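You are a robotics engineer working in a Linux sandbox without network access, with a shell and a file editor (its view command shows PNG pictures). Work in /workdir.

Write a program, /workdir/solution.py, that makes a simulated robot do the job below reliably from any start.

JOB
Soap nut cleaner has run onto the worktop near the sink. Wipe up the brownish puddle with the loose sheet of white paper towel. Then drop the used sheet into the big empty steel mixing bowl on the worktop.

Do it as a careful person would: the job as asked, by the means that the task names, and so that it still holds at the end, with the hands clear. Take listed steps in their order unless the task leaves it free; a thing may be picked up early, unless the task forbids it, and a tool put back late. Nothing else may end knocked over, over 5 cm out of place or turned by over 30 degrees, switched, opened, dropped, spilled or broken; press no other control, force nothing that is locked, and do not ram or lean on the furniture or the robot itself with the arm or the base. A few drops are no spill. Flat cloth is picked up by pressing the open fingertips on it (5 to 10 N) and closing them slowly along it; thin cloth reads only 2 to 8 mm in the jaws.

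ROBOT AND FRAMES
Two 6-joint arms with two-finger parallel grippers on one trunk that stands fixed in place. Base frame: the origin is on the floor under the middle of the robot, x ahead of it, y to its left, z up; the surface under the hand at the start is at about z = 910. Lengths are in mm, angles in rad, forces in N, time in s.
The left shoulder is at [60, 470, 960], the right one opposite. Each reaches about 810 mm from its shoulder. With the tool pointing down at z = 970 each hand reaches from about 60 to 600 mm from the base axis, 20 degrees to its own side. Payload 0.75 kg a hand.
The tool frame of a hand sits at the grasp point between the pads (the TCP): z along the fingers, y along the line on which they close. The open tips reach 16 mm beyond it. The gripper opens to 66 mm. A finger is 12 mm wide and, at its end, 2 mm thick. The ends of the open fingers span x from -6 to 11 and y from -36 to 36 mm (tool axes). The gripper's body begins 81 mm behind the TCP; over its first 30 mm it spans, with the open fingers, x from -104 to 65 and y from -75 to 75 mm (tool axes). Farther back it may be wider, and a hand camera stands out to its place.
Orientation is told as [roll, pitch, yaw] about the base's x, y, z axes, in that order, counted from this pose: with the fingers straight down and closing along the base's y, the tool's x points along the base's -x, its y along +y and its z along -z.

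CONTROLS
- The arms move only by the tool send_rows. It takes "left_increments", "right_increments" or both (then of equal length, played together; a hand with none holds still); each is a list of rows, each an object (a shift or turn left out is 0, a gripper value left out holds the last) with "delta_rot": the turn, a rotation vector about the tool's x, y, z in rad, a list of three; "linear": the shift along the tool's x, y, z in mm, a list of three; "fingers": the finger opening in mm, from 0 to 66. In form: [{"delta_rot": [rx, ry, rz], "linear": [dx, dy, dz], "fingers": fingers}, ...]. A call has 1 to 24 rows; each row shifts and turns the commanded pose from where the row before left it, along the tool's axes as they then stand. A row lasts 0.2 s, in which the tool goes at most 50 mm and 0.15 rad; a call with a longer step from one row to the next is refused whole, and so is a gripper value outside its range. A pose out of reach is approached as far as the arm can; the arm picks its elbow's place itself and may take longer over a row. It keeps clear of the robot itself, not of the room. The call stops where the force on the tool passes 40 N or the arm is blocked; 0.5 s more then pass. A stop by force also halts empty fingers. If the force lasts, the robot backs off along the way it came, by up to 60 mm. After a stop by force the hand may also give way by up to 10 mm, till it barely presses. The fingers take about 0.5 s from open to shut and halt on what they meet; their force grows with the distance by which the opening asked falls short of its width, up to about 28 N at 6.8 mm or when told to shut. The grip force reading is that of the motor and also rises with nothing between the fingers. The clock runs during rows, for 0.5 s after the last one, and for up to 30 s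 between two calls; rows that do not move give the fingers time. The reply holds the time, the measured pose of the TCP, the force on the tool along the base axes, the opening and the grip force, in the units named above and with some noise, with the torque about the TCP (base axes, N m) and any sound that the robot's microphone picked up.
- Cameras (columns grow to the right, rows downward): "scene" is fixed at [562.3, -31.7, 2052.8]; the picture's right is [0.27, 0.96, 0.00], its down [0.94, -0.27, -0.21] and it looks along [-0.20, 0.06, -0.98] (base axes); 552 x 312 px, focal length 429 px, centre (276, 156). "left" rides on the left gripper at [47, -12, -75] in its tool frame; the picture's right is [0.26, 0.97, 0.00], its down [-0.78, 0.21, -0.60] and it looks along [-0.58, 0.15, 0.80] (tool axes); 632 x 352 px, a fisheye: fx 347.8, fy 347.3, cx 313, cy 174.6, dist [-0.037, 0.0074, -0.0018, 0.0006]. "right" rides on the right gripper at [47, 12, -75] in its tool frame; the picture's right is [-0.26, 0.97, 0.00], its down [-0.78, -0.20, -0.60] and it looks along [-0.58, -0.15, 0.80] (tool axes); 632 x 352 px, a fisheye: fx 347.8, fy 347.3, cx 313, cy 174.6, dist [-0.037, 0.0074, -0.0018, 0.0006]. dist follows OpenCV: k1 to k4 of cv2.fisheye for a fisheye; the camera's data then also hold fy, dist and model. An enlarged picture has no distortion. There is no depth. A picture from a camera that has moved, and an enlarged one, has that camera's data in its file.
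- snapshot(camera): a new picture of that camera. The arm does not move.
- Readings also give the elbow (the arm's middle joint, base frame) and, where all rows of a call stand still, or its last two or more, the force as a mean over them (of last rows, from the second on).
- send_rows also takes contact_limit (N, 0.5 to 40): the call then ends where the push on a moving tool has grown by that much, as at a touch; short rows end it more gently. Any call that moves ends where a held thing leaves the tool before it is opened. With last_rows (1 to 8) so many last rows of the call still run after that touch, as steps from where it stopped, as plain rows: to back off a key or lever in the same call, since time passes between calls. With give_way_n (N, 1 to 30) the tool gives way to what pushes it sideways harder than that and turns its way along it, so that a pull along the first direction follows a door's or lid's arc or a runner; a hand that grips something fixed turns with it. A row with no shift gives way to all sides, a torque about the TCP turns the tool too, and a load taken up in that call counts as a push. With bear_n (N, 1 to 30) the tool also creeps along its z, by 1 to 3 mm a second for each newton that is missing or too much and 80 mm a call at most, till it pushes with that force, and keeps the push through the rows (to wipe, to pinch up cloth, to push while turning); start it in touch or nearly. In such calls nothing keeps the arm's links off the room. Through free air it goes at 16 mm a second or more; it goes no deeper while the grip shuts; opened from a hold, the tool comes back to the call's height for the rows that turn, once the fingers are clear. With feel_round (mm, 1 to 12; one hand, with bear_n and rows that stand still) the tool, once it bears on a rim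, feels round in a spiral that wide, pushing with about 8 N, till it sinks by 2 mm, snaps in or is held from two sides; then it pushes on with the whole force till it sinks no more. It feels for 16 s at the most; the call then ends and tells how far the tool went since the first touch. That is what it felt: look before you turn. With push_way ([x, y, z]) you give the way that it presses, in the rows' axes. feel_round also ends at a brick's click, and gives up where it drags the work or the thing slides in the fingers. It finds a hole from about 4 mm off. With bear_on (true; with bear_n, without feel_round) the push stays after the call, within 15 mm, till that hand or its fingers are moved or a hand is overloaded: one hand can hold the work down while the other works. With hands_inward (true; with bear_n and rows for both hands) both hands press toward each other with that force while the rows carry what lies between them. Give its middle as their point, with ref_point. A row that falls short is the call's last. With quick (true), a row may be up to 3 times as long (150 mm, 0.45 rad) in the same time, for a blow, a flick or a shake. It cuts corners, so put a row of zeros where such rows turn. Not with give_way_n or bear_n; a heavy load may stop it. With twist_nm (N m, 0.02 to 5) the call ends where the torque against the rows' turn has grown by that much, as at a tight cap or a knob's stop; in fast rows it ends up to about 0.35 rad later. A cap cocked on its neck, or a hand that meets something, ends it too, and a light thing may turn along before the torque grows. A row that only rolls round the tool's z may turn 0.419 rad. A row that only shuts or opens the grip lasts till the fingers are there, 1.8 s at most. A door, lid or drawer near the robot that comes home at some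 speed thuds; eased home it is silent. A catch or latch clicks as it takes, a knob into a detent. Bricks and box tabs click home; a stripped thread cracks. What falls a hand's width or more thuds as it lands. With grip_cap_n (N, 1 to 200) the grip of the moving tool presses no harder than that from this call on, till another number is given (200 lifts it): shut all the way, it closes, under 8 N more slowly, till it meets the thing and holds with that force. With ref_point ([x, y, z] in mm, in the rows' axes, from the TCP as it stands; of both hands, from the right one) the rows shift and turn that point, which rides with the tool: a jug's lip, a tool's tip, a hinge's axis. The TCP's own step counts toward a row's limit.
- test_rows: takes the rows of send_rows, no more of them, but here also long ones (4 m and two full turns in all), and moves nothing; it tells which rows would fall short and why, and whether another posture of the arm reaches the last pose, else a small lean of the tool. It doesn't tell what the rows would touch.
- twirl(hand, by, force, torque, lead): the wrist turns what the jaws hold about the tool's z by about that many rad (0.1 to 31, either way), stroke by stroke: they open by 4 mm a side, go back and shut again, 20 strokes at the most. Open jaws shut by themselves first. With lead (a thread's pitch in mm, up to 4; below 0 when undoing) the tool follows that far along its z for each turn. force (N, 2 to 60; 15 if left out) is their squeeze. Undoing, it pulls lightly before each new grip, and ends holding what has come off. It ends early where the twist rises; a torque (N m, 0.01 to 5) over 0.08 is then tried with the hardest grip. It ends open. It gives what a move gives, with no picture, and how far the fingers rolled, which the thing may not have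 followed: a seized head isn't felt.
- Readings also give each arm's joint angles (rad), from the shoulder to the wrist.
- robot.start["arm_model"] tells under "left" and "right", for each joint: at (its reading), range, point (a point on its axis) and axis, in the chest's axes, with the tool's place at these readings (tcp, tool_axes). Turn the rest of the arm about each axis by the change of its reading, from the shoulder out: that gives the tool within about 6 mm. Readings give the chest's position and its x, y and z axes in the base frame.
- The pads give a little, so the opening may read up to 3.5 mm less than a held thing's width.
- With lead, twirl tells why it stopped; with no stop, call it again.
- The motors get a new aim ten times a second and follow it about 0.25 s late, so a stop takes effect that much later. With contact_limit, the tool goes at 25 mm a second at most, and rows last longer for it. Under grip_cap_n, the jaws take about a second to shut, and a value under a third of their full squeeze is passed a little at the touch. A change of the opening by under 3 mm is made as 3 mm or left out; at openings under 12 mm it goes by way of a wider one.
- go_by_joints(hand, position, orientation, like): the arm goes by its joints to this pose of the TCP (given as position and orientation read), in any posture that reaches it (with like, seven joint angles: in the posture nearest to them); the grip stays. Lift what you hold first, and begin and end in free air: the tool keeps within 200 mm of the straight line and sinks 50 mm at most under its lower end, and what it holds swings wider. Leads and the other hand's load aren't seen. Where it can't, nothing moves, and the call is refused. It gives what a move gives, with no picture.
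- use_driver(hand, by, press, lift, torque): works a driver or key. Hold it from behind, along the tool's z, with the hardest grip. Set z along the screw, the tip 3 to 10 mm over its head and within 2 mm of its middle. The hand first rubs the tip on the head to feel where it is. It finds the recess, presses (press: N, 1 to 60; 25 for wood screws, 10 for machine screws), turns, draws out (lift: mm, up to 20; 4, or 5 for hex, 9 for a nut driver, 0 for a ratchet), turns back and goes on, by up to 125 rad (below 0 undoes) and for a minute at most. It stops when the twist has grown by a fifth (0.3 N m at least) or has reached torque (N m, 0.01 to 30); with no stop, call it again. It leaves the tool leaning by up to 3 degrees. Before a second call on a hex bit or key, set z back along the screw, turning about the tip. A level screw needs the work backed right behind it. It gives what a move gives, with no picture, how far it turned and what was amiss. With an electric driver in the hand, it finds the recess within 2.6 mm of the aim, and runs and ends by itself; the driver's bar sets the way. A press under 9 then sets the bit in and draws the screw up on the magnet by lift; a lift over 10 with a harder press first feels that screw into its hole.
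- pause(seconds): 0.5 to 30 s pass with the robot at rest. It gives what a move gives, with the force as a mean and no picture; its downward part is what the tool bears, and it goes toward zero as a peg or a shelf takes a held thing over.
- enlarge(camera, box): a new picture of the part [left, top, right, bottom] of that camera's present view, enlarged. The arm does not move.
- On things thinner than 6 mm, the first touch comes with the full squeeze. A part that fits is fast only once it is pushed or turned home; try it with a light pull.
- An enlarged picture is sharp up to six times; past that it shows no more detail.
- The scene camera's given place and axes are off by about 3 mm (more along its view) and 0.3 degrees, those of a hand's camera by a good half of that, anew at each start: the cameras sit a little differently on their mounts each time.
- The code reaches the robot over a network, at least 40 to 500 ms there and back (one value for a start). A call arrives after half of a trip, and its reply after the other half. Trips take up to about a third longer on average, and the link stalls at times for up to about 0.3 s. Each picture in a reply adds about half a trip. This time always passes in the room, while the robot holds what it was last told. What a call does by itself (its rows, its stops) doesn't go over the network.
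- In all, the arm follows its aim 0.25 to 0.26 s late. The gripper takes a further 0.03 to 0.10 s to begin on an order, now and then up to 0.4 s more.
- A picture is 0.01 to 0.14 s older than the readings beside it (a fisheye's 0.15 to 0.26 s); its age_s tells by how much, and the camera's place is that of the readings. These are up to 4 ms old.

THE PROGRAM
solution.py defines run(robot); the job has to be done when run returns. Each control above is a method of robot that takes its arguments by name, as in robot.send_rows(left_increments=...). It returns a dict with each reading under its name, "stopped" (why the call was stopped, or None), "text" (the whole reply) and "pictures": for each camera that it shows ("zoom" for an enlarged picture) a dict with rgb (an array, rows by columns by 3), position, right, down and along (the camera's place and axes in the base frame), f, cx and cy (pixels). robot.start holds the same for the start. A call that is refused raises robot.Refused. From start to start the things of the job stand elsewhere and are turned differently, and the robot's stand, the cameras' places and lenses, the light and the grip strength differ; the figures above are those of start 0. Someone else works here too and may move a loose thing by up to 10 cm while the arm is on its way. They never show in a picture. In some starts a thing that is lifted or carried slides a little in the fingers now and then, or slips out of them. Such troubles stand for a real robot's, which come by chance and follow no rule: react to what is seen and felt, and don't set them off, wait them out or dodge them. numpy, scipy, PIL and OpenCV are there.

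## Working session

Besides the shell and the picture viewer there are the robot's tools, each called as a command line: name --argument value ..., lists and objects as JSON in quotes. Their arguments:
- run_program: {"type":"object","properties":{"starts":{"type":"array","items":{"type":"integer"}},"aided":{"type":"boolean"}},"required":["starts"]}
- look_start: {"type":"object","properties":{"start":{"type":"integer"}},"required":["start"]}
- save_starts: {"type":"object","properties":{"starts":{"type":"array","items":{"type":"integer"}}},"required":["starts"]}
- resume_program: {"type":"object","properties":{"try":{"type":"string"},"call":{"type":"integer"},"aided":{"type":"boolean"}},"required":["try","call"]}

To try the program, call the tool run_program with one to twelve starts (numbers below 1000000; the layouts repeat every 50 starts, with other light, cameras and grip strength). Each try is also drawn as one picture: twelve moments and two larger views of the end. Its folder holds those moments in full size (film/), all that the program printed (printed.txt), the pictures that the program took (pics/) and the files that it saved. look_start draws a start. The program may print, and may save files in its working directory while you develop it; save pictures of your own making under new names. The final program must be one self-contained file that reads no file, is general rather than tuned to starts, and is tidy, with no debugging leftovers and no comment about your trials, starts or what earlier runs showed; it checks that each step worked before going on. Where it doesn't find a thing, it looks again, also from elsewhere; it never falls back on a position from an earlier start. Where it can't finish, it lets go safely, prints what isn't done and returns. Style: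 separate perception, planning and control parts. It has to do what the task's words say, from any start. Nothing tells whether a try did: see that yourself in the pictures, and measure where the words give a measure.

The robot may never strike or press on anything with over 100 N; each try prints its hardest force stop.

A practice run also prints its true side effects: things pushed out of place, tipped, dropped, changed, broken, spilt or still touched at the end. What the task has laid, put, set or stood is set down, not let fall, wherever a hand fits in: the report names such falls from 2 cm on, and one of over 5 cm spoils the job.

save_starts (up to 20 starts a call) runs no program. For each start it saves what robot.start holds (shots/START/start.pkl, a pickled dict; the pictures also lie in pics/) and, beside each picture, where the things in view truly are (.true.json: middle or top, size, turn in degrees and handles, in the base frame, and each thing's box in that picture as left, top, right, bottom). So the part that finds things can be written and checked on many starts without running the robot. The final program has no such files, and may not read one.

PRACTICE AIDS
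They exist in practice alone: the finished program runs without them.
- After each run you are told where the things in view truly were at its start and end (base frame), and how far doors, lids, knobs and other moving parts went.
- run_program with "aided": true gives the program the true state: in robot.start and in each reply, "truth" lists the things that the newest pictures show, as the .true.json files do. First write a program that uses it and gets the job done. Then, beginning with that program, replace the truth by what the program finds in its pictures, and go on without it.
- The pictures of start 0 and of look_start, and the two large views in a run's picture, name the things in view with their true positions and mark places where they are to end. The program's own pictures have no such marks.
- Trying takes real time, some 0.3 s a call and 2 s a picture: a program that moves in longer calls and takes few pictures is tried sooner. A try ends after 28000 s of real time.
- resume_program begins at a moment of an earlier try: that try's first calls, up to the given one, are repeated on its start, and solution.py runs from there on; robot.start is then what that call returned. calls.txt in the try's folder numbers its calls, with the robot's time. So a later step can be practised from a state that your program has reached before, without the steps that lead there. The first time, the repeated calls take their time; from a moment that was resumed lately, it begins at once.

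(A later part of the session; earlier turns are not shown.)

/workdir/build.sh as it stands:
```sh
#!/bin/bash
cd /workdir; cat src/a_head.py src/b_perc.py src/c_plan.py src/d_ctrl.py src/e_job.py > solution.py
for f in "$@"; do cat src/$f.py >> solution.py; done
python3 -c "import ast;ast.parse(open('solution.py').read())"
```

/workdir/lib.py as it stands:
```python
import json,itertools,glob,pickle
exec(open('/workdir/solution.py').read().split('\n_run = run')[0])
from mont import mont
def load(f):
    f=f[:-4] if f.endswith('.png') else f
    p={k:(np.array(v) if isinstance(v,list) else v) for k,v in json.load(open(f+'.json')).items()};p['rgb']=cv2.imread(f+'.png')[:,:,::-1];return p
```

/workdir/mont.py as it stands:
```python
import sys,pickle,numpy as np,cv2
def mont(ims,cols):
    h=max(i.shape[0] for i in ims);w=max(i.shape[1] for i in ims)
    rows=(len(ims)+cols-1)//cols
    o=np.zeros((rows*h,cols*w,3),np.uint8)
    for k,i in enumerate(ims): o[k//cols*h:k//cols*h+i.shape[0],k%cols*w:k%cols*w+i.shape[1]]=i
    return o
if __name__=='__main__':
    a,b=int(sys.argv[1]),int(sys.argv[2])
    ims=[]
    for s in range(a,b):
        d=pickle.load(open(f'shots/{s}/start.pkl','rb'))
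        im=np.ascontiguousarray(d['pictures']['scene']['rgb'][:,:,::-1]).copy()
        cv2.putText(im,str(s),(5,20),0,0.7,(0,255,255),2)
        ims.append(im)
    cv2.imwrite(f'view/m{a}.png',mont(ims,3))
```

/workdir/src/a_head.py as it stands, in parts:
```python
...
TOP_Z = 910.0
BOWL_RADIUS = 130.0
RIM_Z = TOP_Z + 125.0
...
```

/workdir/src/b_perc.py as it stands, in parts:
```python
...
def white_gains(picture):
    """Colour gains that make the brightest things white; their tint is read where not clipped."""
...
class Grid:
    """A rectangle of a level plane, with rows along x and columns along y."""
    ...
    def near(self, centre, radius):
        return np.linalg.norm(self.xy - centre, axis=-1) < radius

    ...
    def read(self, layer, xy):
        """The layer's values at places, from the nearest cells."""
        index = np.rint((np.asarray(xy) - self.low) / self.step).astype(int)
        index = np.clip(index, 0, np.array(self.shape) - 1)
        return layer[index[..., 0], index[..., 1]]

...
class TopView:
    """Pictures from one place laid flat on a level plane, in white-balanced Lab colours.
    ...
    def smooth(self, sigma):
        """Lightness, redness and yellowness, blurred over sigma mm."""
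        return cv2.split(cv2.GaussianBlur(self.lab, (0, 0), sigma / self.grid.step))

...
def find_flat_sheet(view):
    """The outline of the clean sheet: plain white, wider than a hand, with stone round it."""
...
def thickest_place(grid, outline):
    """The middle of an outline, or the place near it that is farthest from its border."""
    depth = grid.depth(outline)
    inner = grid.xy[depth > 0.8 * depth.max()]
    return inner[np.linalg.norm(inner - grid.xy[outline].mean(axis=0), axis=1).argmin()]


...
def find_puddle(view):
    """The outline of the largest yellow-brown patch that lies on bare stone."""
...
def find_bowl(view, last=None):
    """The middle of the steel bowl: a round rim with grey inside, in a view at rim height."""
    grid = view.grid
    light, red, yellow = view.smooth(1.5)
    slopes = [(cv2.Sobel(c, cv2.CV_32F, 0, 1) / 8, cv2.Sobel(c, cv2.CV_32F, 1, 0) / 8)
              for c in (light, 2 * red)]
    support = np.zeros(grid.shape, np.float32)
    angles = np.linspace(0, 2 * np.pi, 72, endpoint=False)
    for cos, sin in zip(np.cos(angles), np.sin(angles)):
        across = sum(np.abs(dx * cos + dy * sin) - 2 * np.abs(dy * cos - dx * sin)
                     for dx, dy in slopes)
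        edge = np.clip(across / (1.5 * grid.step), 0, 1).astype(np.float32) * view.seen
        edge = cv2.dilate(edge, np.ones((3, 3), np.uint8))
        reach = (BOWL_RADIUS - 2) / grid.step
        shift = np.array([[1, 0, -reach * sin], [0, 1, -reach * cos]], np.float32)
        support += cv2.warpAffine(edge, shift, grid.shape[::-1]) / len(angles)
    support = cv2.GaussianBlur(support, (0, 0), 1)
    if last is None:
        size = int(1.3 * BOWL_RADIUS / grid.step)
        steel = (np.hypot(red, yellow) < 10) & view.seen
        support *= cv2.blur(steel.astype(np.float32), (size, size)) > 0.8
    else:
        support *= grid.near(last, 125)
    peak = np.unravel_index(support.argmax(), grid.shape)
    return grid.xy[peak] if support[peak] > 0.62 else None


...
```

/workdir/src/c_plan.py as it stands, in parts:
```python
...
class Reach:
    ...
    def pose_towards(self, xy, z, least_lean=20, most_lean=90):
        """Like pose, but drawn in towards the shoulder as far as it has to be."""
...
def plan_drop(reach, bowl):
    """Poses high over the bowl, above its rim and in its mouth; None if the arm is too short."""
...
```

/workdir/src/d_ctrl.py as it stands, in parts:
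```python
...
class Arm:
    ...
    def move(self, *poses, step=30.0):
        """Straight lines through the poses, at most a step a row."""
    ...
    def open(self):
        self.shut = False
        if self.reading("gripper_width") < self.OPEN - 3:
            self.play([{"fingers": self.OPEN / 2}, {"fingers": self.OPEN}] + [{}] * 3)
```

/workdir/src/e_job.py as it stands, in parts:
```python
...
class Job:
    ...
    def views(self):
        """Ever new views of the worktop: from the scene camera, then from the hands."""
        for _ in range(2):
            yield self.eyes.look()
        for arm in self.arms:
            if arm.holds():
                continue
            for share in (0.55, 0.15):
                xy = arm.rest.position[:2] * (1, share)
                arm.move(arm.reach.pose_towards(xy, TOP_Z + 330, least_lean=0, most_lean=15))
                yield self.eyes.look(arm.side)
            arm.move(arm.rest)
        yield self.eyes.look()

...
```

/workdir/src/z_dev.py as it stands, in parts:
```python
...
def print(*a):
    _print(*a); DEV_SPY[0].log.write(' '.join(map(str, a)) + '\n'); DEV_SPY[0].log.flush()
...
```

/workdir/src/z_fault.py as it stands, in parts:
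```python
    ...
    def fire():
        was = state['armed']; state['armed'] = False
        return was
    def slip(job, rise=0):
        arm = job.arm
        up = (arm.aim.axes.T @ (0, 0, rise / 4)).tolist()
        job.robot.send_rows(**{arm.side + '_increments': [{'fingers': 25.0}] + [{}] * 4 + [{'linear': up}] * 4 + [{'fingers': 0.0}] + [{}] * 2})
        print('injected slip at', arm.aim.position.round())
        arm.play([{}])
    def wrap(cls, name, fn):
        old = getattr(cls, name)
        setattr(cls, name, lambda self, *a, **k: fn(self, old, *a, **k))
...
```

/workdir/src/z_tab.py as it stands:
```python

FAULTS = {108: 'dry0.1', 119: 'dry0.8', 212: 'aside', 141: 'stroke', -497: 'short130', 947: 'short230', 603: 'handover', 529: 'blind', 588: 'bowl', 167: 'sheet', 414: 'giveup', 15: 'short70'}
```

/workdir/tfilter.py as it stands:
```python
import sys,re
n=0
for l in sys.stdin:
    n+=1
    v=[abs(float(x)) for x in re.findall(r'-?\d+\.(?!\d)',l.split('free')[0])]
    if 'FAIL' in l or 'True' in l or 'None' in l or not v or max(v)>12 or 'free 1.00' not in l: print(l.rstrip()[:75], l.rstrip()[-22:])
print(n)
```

View /workdir/view/a.png

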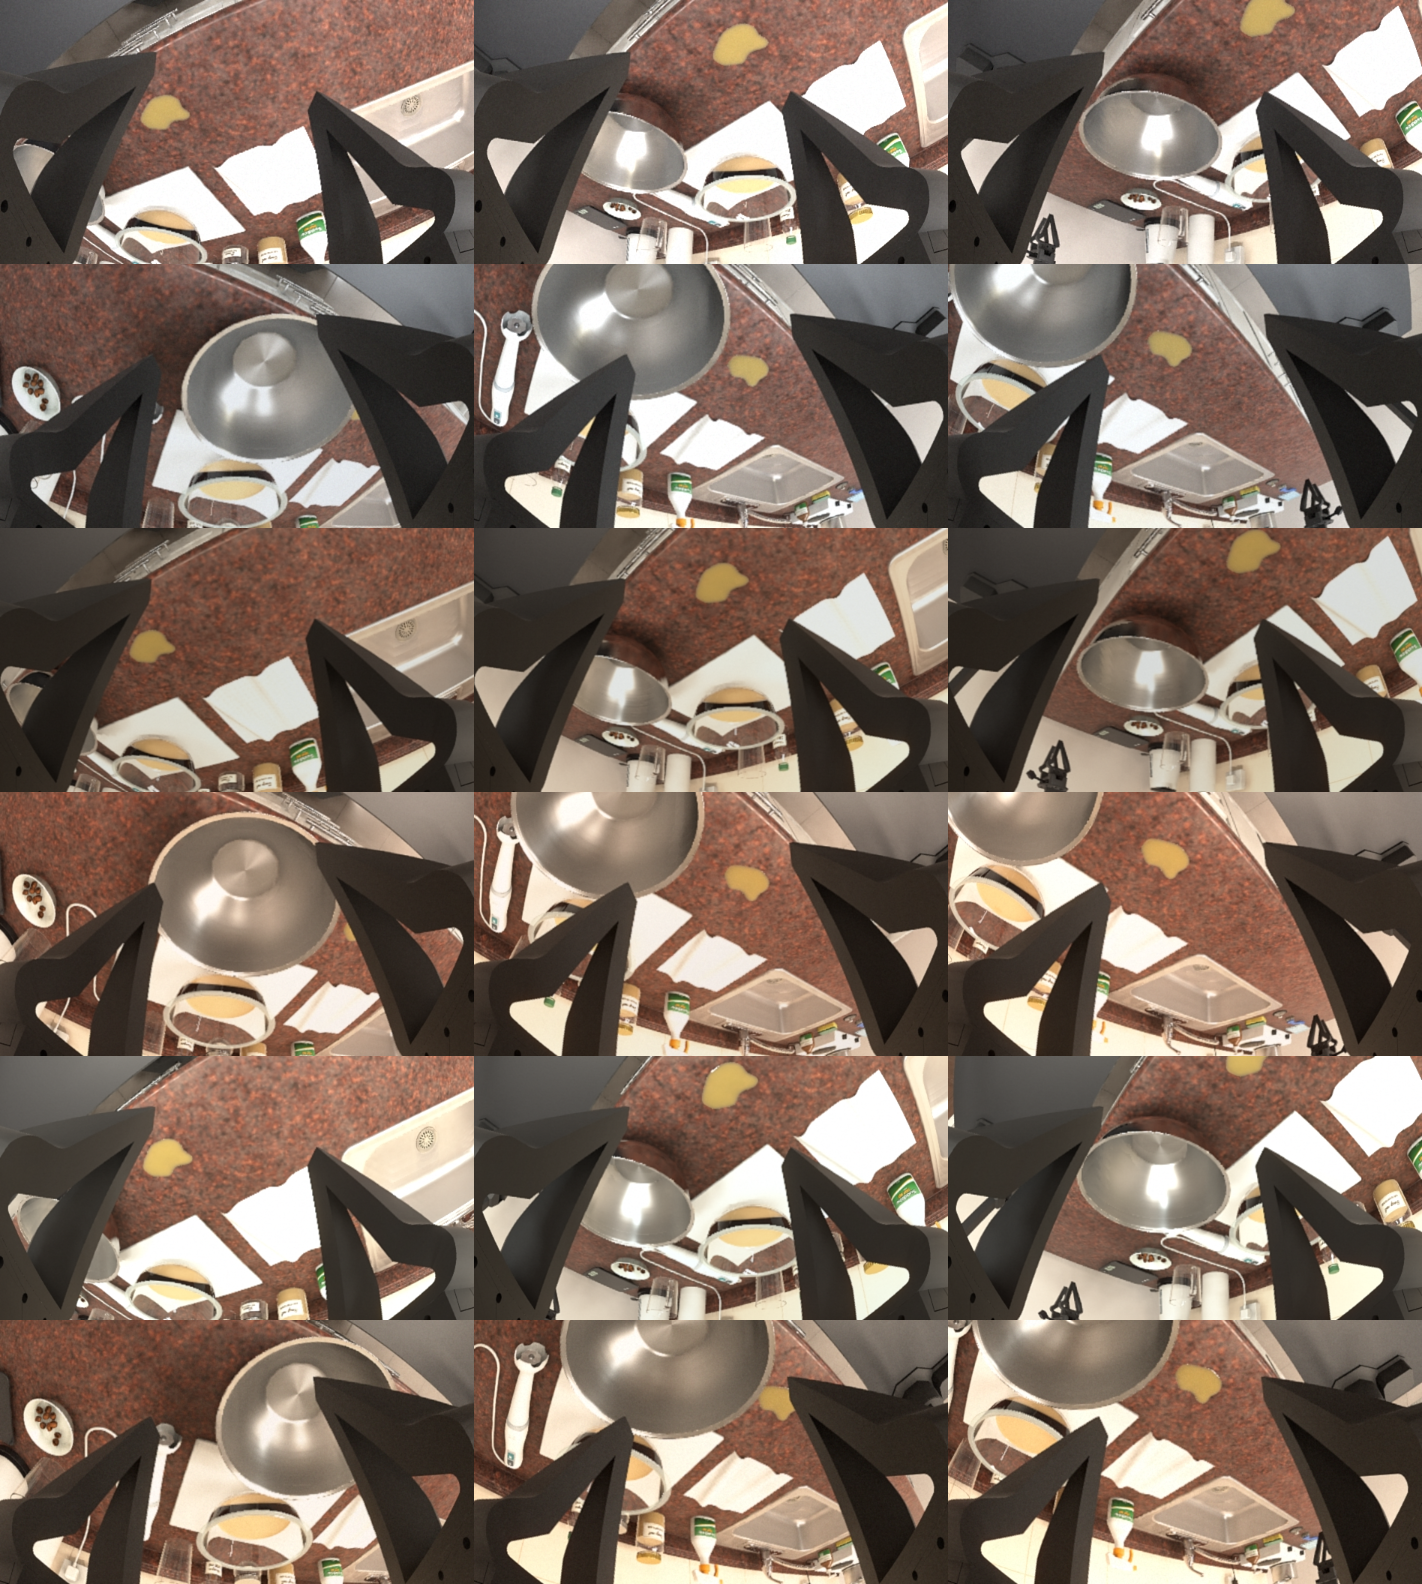

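```bash
cd /workdir && cat > thand.py <<'E'
from lib import *
import os
G=Grid((100, -650), (900, 700), 2.0)
for s in (50,2,101,115):
    t={o['name']:o for o in json.load(open(f'shots/{s}/pics/000_scene.true.json'))['things']}
    bw=np.array(t['steel mixing bowl']['centre'][:2]);sh=np.array(t['paper towel']['centre'][:2])
    sc=load(f'runs/015_start{s}/pics/000_scene');top0=TopView(G,[sc],white_gains(sc));pud=G.xy[find_puddle(top0)].mean(0)
    for f in sorted(glob.glob(f'runs/015_start{s}/pics/*.png')):
        if 'zoom' in f or '/001' in f: continue
        p=load(f);g=white_gains(p);top,rim=(TopView(G,[p],g,z,45) for z in (TOP_Z,RIM_Z))
        b=find_bowl(rim);pu=find_puddle(top);o=find_flat_sheet(top)
        def st(c):
            L,a,bb=rim.smooth(1.5);m=G.near(c,95)&rim.seen
            return 'L',np.percentile(L[m],[10,25,50,75,90]).round(),'C',np.percentile(np.hypot(a,bb)[m],[50,80,95]).round()
        print(s,f.split('/')[-1],'bowl',None if b is None else ((b-bw).round(),*st(b)),'pud',None if pu is None else (G.xy[pu].mean(0)-pud).round(),'sheet',None if o is None else (thickest_place(G,o)-sh).round())
E
python3 thand.py | sed 's/array//g'
```

```text
50 000_left.png bowl None pud [-5.  3.] sheet None
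50 000_right.png bowl None pud None sheet None
50 000_scene.png bowl (([-4., -4.]), 'L', ([40., 41., 44., 54., 72.]), 'C', ([2., 4., 5.])) pud [0. 0.] sheet [5. 2.]
50 005_left.png bowl None pud [-13. -11.] sheet [ -7. -24.]
50 007_left.png bowl (([-20.,  -8.]), 'L', ([26., 54., 65., 74., 89.]), 'C', ([1., 3., 4.])) pud [-8. -5.] sheet [-9.  6.]
50 010_left.png bowl (([-16.,  -4.]), 'L', ([46., 51., 58., 64., 90.]), 'C', ([2., 4., 5.])) pud [-5. -8.] sheet [  1. -12.]
50 014_right.png bowl (([-2.,  2.]), 'L', ([48., 52., 57., 67., 83.]), 'C', ([4., 6., 7.])) pud None sheet [-3.  8.]
50 016_right.png bowl (([10.,  6.]), 'L', ([38., 44., 51., 59., 68.]), 'C', ([1., 3., 5.])) pud [ 7. -1.] sheet [21. 14.]
50 018_right.png bowl None pud [8. 3.] sheet [17. 26.]
2 000_left.png bowl None pud [-15.  29.] sheet None
2 000_right.png bowl None pud None sheet None
2 000_scene.png bowl (([-2., -1.]), 'L', ([40., 44., 49., 93., 97.]), 'C', ([2., 4., 5.])) pud [0. 0.] sheet [-17.   2.]
2 005_left.png bowl None pud [ 7. 12.] sheet [ 17. -38.]
2 008_left.png bowl (([4., 9.]), 'L', ([48., 52., 60., 67., 88.]), 'C', ([2., 3., 4.])) pud [20.  8.] sheet [45.  6.]
2 010_left.png bowl (([8., 1.]), 'L', ([45., 49., 55., 63., 88.]), 'C', ([2., 3., 4.])) pud [31. -6.] sheet [ 45. -28.]
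2 014_right.png bowl None pud None sheet [19. 40.]
2 016_right.png bowl (([-10.,  13.]), 'L', ([43., 47., 53., 62., 78.]), 'C', ([4., 5., 6.])) pud [-8. 44.] sheet [ 1. 28.]
2 019_right.png bowl None pud [-6. 24.] sheet [-5. 20.]
101 000_left.png bowl None pud None sheet None
101 000_right.png bowl None pud None sheet None
101 000_scene.png bowl (([-3., -3.]), 'L', ([39., 41., 44., 58., 77.]), 'C', ([2., 3., 4.])) pud [0. 0.] sheet [-3.  2.]
101 005_left.png bowl None pud [-8.  5.] sheet [-17.   8.]
101 008_left.png bowl None pud [-8.  9.] sheet [-25.  40.]
101 010_left.png bowl None pud [-8. 11.] sheet [-15.  12.]
101 014_right.png bowl (([-19.,  21.]), 'L', ([42., 46., 54., 63., 75.]), 'C', ([4., 4., 5.])) pud None sheet [-9. 48.]
101 016_right.png bowl None pud [-13.  18.] sheet [-17.  32.]
101 019_right.png bowl None pud [-11.  15.] sheet [-29.  42.]
115 000_left.png bowl None pud [23. 16.] sheet None
115 000_right.png bowl None pud None sheet None
115 000_scene.png bowl (([-5.,  2.]), 'L', ([42., 44., 47., 58., 71.]), 'C', ([2., 3., 4.])) pud [0. 0.] sheet [1. 6.]
115 005_left.png bowl None pud [19.  1.] sheet [21. -4.]
115 008_left.png bowl (([21.,  2.]), 'L', ([32., 50., 61., 70., 90.]), 'C', ([4., 5., 7.])) pud [ 9. -4.] sheet [ 7. 20.]
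115 010_left.png bowl (([15., -4.]), 'L', ([47., 52., 58., 65., 89.]), 'C', ([3., 5., 6.])) pud [ 12. -27.] sheet [ 1. 10.]
115 014_right.png bowl (([-21.,   6.]), 'L', ([16., 20., 49., 62., 78.]), 'C', ([3., 4., 4.])) pud None sheet [-23.   8.]
115 016_right.png bowl None pud None sheet [-35.  16.]
115 019_right.png bowl None pud [-15.  -3.] sheet [-27.  16.]
```

```bash
cd /workdir && cat > tsteel.py <<'E'
from lib import *
import os
G=Grid((100, -650), (900, 700), 2.0)
def shares(rim):
    L,a,b=rim.smooth(1.5);size=int(1.3*130/2)
    grey=(np.hypot(a,b)<10)&rim.seen
    return [cv2.blur(m.astype(np.float32),(size,size)) for m in (grey,grey&(L>30)&(L<80))]
out=[]
for s in sorted(int(s) for s in os.listdir('shots')):
    p=load(f'shots/{s}/pics/000_scene');rim=TopView(G,[p],white_gains(p),RIM_Z)
    t={o['name']:o for o in json.load(open(f'shots/{s}/pics/000_scene.true.json'))['things']}
    bw=np.array(t['steel mixing bowl']['centre'][:2]);A,B=shares(rim)
    other=(A>0.8)&~G.near(bw,120)
    out.append((s,G.read(A,bw),G.read(B,bw),B[other].max() if other.any() else 0))
out=np.array(out);print(out[out[:,2].argsort()[:8]].round(2));print(out[:,1].min(),out[:,3].max())
for f in sorted(glob.glob('runs/014_start50/pics/*left.png')+glob.glob('runs/014_start50/pics/*right.png'))[:6]:
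    p=load(f);rim=TopView(G,[p],white_gains(p),RIM_Z);b=find_bowl(rim)
    print(f,b,None if b is None else [G.read(x,b) for x in shares(rim)])
E
python3 tsteel.py
```

```text
[[157.     1.     0.69   1.  ]
 [  4.     1.     0.7    1.  ]
 [ 56.     1.     0.7    1.  ]
 [117.     1.     0.71   1.  ]
 [151.     1.     0.71   1.  ]
 [106.     1.     0.72   1.  ]
 [163.     1.     0.72   1.  ]
 [204.     1.     0.72   1.  ]]
0.9991496801376343 1.0
runs/014_start50/pics/000_left.png None None
runs/014_start50/pics/000_right.png None None
runs/014_start50/pics/004_left.png [666. -78.] [np.float32(0.8008787), np.float32(0.57979023)]
runs/014_start50/pics/010_left.png None None
runs/014_start50/pics/119_left.png None None
```

```bash
cd /workdir && python3 - <<'E'
p='src/b_perc.py';s=open(p).read()
old=s[s.index("        size = int(1.3 * BOWL_RADIUS / grid.step)\n"):s.index("    else:\n        support *= grid.near(last, 125)")]
new='''        window = (int(1.3 * BOWL_RADIUS / grid.step),) * 2
        grey = (np.hypot(red, yellow) < 10) & (light > 25) & view.seen
        support *= cv2.blur(grey.astype(np.float32), window) > 0.9
        support *= cv2.blur((grey & (light < 80)).astype(np.float32), window) > 0.45
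'''
s=s.replace(old,new);open(p,'w').write(s)
p='src/e_job.py';s=open(p).read()
s=s.replace('''            for share in (0.55, 0.15):
                xy = arm.rest.position[:2] * (1, share)
''','''            for aside in (300, 170, 50):
                xy = np.array([250, aside * np.sign(arm.reach.shoulder[1])])
''');open(p,'w').write(s)
E
./build.sh && python3 thand.py | sed 's/array//g' | grep -v "bowl None" | cut -c1-60; python3 tsteel.py | tail -5; time python3 tall.py | python3 tfilter.py; cat src/z_fault.py src/z_dev.py mkfault.py
```

```text
50 000_scene.png bowl (([-4., -4.]), 'L', ([40., 41., 44., 5
50 007_left.png bowl (([-20.,  -8.]), 'L', ([26., 54., 65., 
50 010_left.png bowl (([-16.,  -4.]), 'L', ([46., 51., 58., 
50 014_right.png bowl (([-2.,  2.]), 'L', ([48., 52., 57., 6
50 016_right.png bowl (([10.,  6.]), 'L', ([38., 44., 51., 5
2 000_scene.png bowl (([-2., -1.]), 'L', ([40., 44., 49., 93
2 008_left.png bowl (([4., 9.]), 'L', ([48., 52., 60., 67., 
2 010_left.png bowl (([8., 1.]), 'L', ([45., 49., 55., 63., 
2 016_right.png bowl (([-10.,  13.]), 'L', ([43., 47., 53., 
101 000_scene.png bowl (([-3., -3.]), 'L', ([39., 41., 44., 
101 014_right.png bowl (([-19.,  21.]), 'L', ([42., 46., 54.
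115 000_scene.png bowl (([-5.,  2.]), 'L', ([42., 44., 47., 
115 008_left.png bowl (([21.,  2.]), 'L', ([32., 50., 61., 7
115 010_left.png bowl (([15., -4.]), 'L', ([47., 52., 58., 6
runs/014_start50/pics/000_left.png None None
runs/014_start50/pics/000_right.png None None
runs/014_start50/pics/004_left.png None None
runs/014_start50/pics/010_left.png None None
runs/014_start50/pics/119_left.png None None
2 sheet [-17.   2.] 20 bowl [-2. -1.] pud [-4. -2.] free 1.00 ghost False d )] [ 301.  470. 1159.]
62 sheet [5. 2.] 20 bowl [ 1. -2.] pud [3. 0.] free 0.94 ghost False drop [ )] [ 283.  214. 1223.]
66 sheet [-13.  -4.] 20 bowl [-2.  1.] pud [-2.  2.] free 1.00 ghost False  )] [ 301.  470. 1158.]
69 sheet [7. 2.] 24 bowl [ 5. -3.] pud [6. 2.] free 0.86 ghost False drop [ )] [ 285.  211. 1222.]
103 sheet [-13.   4.] 20 bowl [-8. -4.] pud [-5. -2.] free 1.00 ghost False )] [ 300.  470. 1158.]
106 sheet [-17.  -2.] 24 bowl [ 2. -6.] pud [-3. -3.] free 1.00 ghost False )] [ 300.  470. 1158.]
117 sheet [ 7. -4.] 32 bowl [ 7. -3.] pud [ 9. -6.] free 0.99 ghost False d )] [ 300.  470. 1158.]
151 sheet [-19.  -8.] 28 bowl [-3. -7.] pud [-3. -9.] free 1.00 ghost False )] [ 300.  470. 1158.]
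157 sheet [-15.  -6.] 24 bowl [ 0. -7.] pud [-1.  1.] free 1.00 ghost False )] [ 301.  470. 1158.]
159 sheet [9. 6.] 24 bowl [8. 0.] pud [13.  6.] free 1.00 ghost False drop  )] [ 300.  470. 1158.]
160 sheet [15.  2.] 24 bowl [ 6. -4.] pud [10.  0.] free 1.00 ghost False d )] [ 300.  470. 1158.]
163 sheet [-17.   0.] 20 bowl [ 4. -2.] pud [ 1. -2.] free 1.00 ghost False )] [ 301.  470. 1158.]
165 sheet [-19.   0.] 20 bowl [ 5. -8.] pud [ 2. -7.] free 1.00 ghost False )] [ 300.  470. 1158.]
200 sheet [-13.  12.] 24 bowl [4. 6.] pud [ 8. -0.] free 0.99 ghost False d )] [ 300.  470. 1158.]
203 sheet [13. -2.] 20 bowl [ 8. -8.] pud [ 9. -3.] free 1.00 ghost False d )] [ 300.  470. 1158.]
204 sheet [-21.   2.] 20 bowl [-4. -2.] pud [-2. -8.] free 1.00 ghost False )] [ 301.  470. 1159.]
206 sheet [-15.   4.] 24 bowl [ 4. -2.] pud [ 4. -3.] free 1.00 ghost False )] [ 300.  470. 1158.]
219 sheet [13. -6.] 28 bowl [ 5. -5.] pud [ 8. -4.] free 1.00 ghost False d )] [ 300.  470. 1157.]
100


_run2 = run
def run(robot):
    p = robot.start['pictures']['scene']['position']
    key = float(p[0]) + 3 * float(p[1])
    fault = FAULTS[min(FAULTS, key=lambda k: abs(k - key))]
    _print('FAULT', fault)
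    state = {'armed': True}
    def fire():
        was = state['armed']; state['armed'] = False
        return was
    def slip(job, rise=0):
        arm = job.arm
        up = (arm.aim.axes.T @ (0, 0, rise / 4)).tolist()
        job.robot.send_rows(**{arm.side + '_increments': [{'fingers': 25.0}] + [{}] * 4 + [{'linear': up}] * 4 + [{'fingers': 0.0}] + [{}] * 2})
        print('injected slip at', arm.aim.position.round())
        arm.play([{}])
    def wrap(cls, name, fn):
        old = getattr(cls, name)
        setattr(cls, name, lambda self, *a, **k: fn(self, old, *a, **k))
    if fault.startswith('dry'):
        def f(job, old):
            if fire():
                xy = job.arm.aim.position[:2]; xy = xy + float(fault[3:]) * (job.puddle - xy)
                job.arm.move(job.arm.reach.pose_towards(xy, CARRY_Z)); slip(job)
            old(job)
        wrap(Job, 'wipe_once', f)
    if fault == 'aside':
        def f(job, old):
            old(job)
            if fire(): slip(job)
        wrap(Job, 'stand_aside', f)
    if fault == 'stroke':
        def f(arm, old, path, force):
            if fire():
                old(arm, path[:len(path) // 2], force); slip(DEV_JOB[0], 100)
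            old(arm, path, force)
        wrap(Arm, 'stroke', f)
    if fault.startswith('short'):
        def f(job, old):
            if fire():
                r = job.arm.reach
                job.arm.move(r.pose_towards(job.arm.aim.position[:2], 1250, 30), r.pose_towards(job.bowl - float(fault[5:]) * r.outward(job.bowl), 1280)); slip(job)
            old(job)
        wrap(Job, 'deliver', f)
    if fault == 'handover':
        global plan_drop
        real = plan_drop
        plan_drop = lambda reach, bowl: None if reach.shoulder[1] > 0 else real(reach, bowl)
    if fault == 'blind':
        def f(job, old):
            gen = old(job); next(gen); next(gen)
            yield from gen
        wrap(Job, 'views', f)
    if fault == 'bowl':
        def f(job, old):
            if fire(): job.bowl = job.bowl + (40, 70)
            old(job)
        wrap(Job, 'deliver', f)
    if fault == 'sheet':
        def f(job, old):
            o = old(job)
            return np.roll(o, (-25, 20), (0, 1)) if fire() else o
        wrap(Job, 'locate_sheet', f)
    if fault == 'giveup':
        def f(job, old): raise GiveUp('injected')
        wrap(Job, 'inspect', f)
    _run2(robot)


_run = run
class _Spy:
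    def __init__(s, r): s._r = r; s.n = 0; s.log = open('dev_log.txt', 'w')
    def __getattr__(s, k):
        v = getattr(s._r, k)
        if k in ('start', 'Refused') or not callable(v): return v
        def call(**kw):
            s.n += 1
            rep = v(**kw)
            if k in ('send_rows', 'go_by_joints', 'pause'):
                side = 'right' if 'right_increments' in kw or kw.get('hand') == 'right' else 'left'
                g = lambda n: rep[side + '_' + n]
                rows = kw.get(side + '_increments', [])
                s.log.write(f"  #{s.n} {k[:4]} {side[0]} n={len(rows)} b={kw.get('bear_n','')} t={rep['time']} p={g('position')} F={g('wrist_force')} w={g('gripper_width')} g={g('grip_force')} {rep['stopped'] or ''}\n")
                s.log.flush()
            return rep
        return call
_print = print
def print(*a):
    _print(*a); DEV_SPY[0].log.write(' '.join(map(str, a)) + '\n'); DEV_SPY[0].log.flush()
def run(robot):
    spy = _Spy(robot); DEV_SPY.append(spy)
    _run(spy)
    job = DEV_JOB[0]; arm = job.arms[0]
    xy = job.puddle + (-60, 110)
    arm.move(arm.reach.pose_towards(xy, 1150, 0, 10)); robot.snapshot(camera='left')
    arm.move(arm.rest)
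    job.eyes.look_closely(job.puddle, job.WIPE_ZONE)
DEV_JOB = []; DEV_SPY = []
_init = Job.__init__
def _i(self, robot): _init(self, robot); DEV_JOB.append(self)
Job.__init__ = _i
import sys,pickle
tab={}
for a in sys.argv[1:]:
    s,f=a.split(':'); d=pickle.load(open(f'shots/{s}/start.pkl','rb'))
    tab[round(float(d['pictures']['scene']['position'][0])+float(d['pictures']['scene']['position'][1])*3)]=f
assert len(tab)==len(sys.argv)-1
open('src/z_tab.py','w').write(f'\nFAULTS = {tab}\n')
real	1m19.202s
user	1m16.579s
sys	0m3.484s
```

```bash
cd /workdir && python3 - <<'E'
p='src/z_fault.py';s=open(p).read()
s=s.replace("    if fault == 'handover':","""    if fault.startswith('carry'):
        def f(job, old):
            if fire():
                arm = job.arm; high = plan_drop(arm.reach, job.bowl)[0]; here = arm.aim.position[:2]
                gate = arm.reach.pose_towards(here + 0.3 * (job.bowl - here), high.position[2], 30)
                d = float(fault[5:]); u = gate.position[:2] - job.bowl; u /= np.linalg.norm(u)
                arm.move(gate, arm.reach.pose_towards(job.bowl + d * u, high.position[2], 30)); slip(job)
            old(job)
        wrap(Job, 'deliver', f)
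    if fault == 'handover':""")
open(p,'w').write(s)
E
python3 mkfault.py 17:short130 12:carry100 13:carry130 14:carry160 16:carry200 18:carry260 50:blind 57:carry145 && ./build.sh z_dev z_tab z_fault
```

```text
(no output)
```

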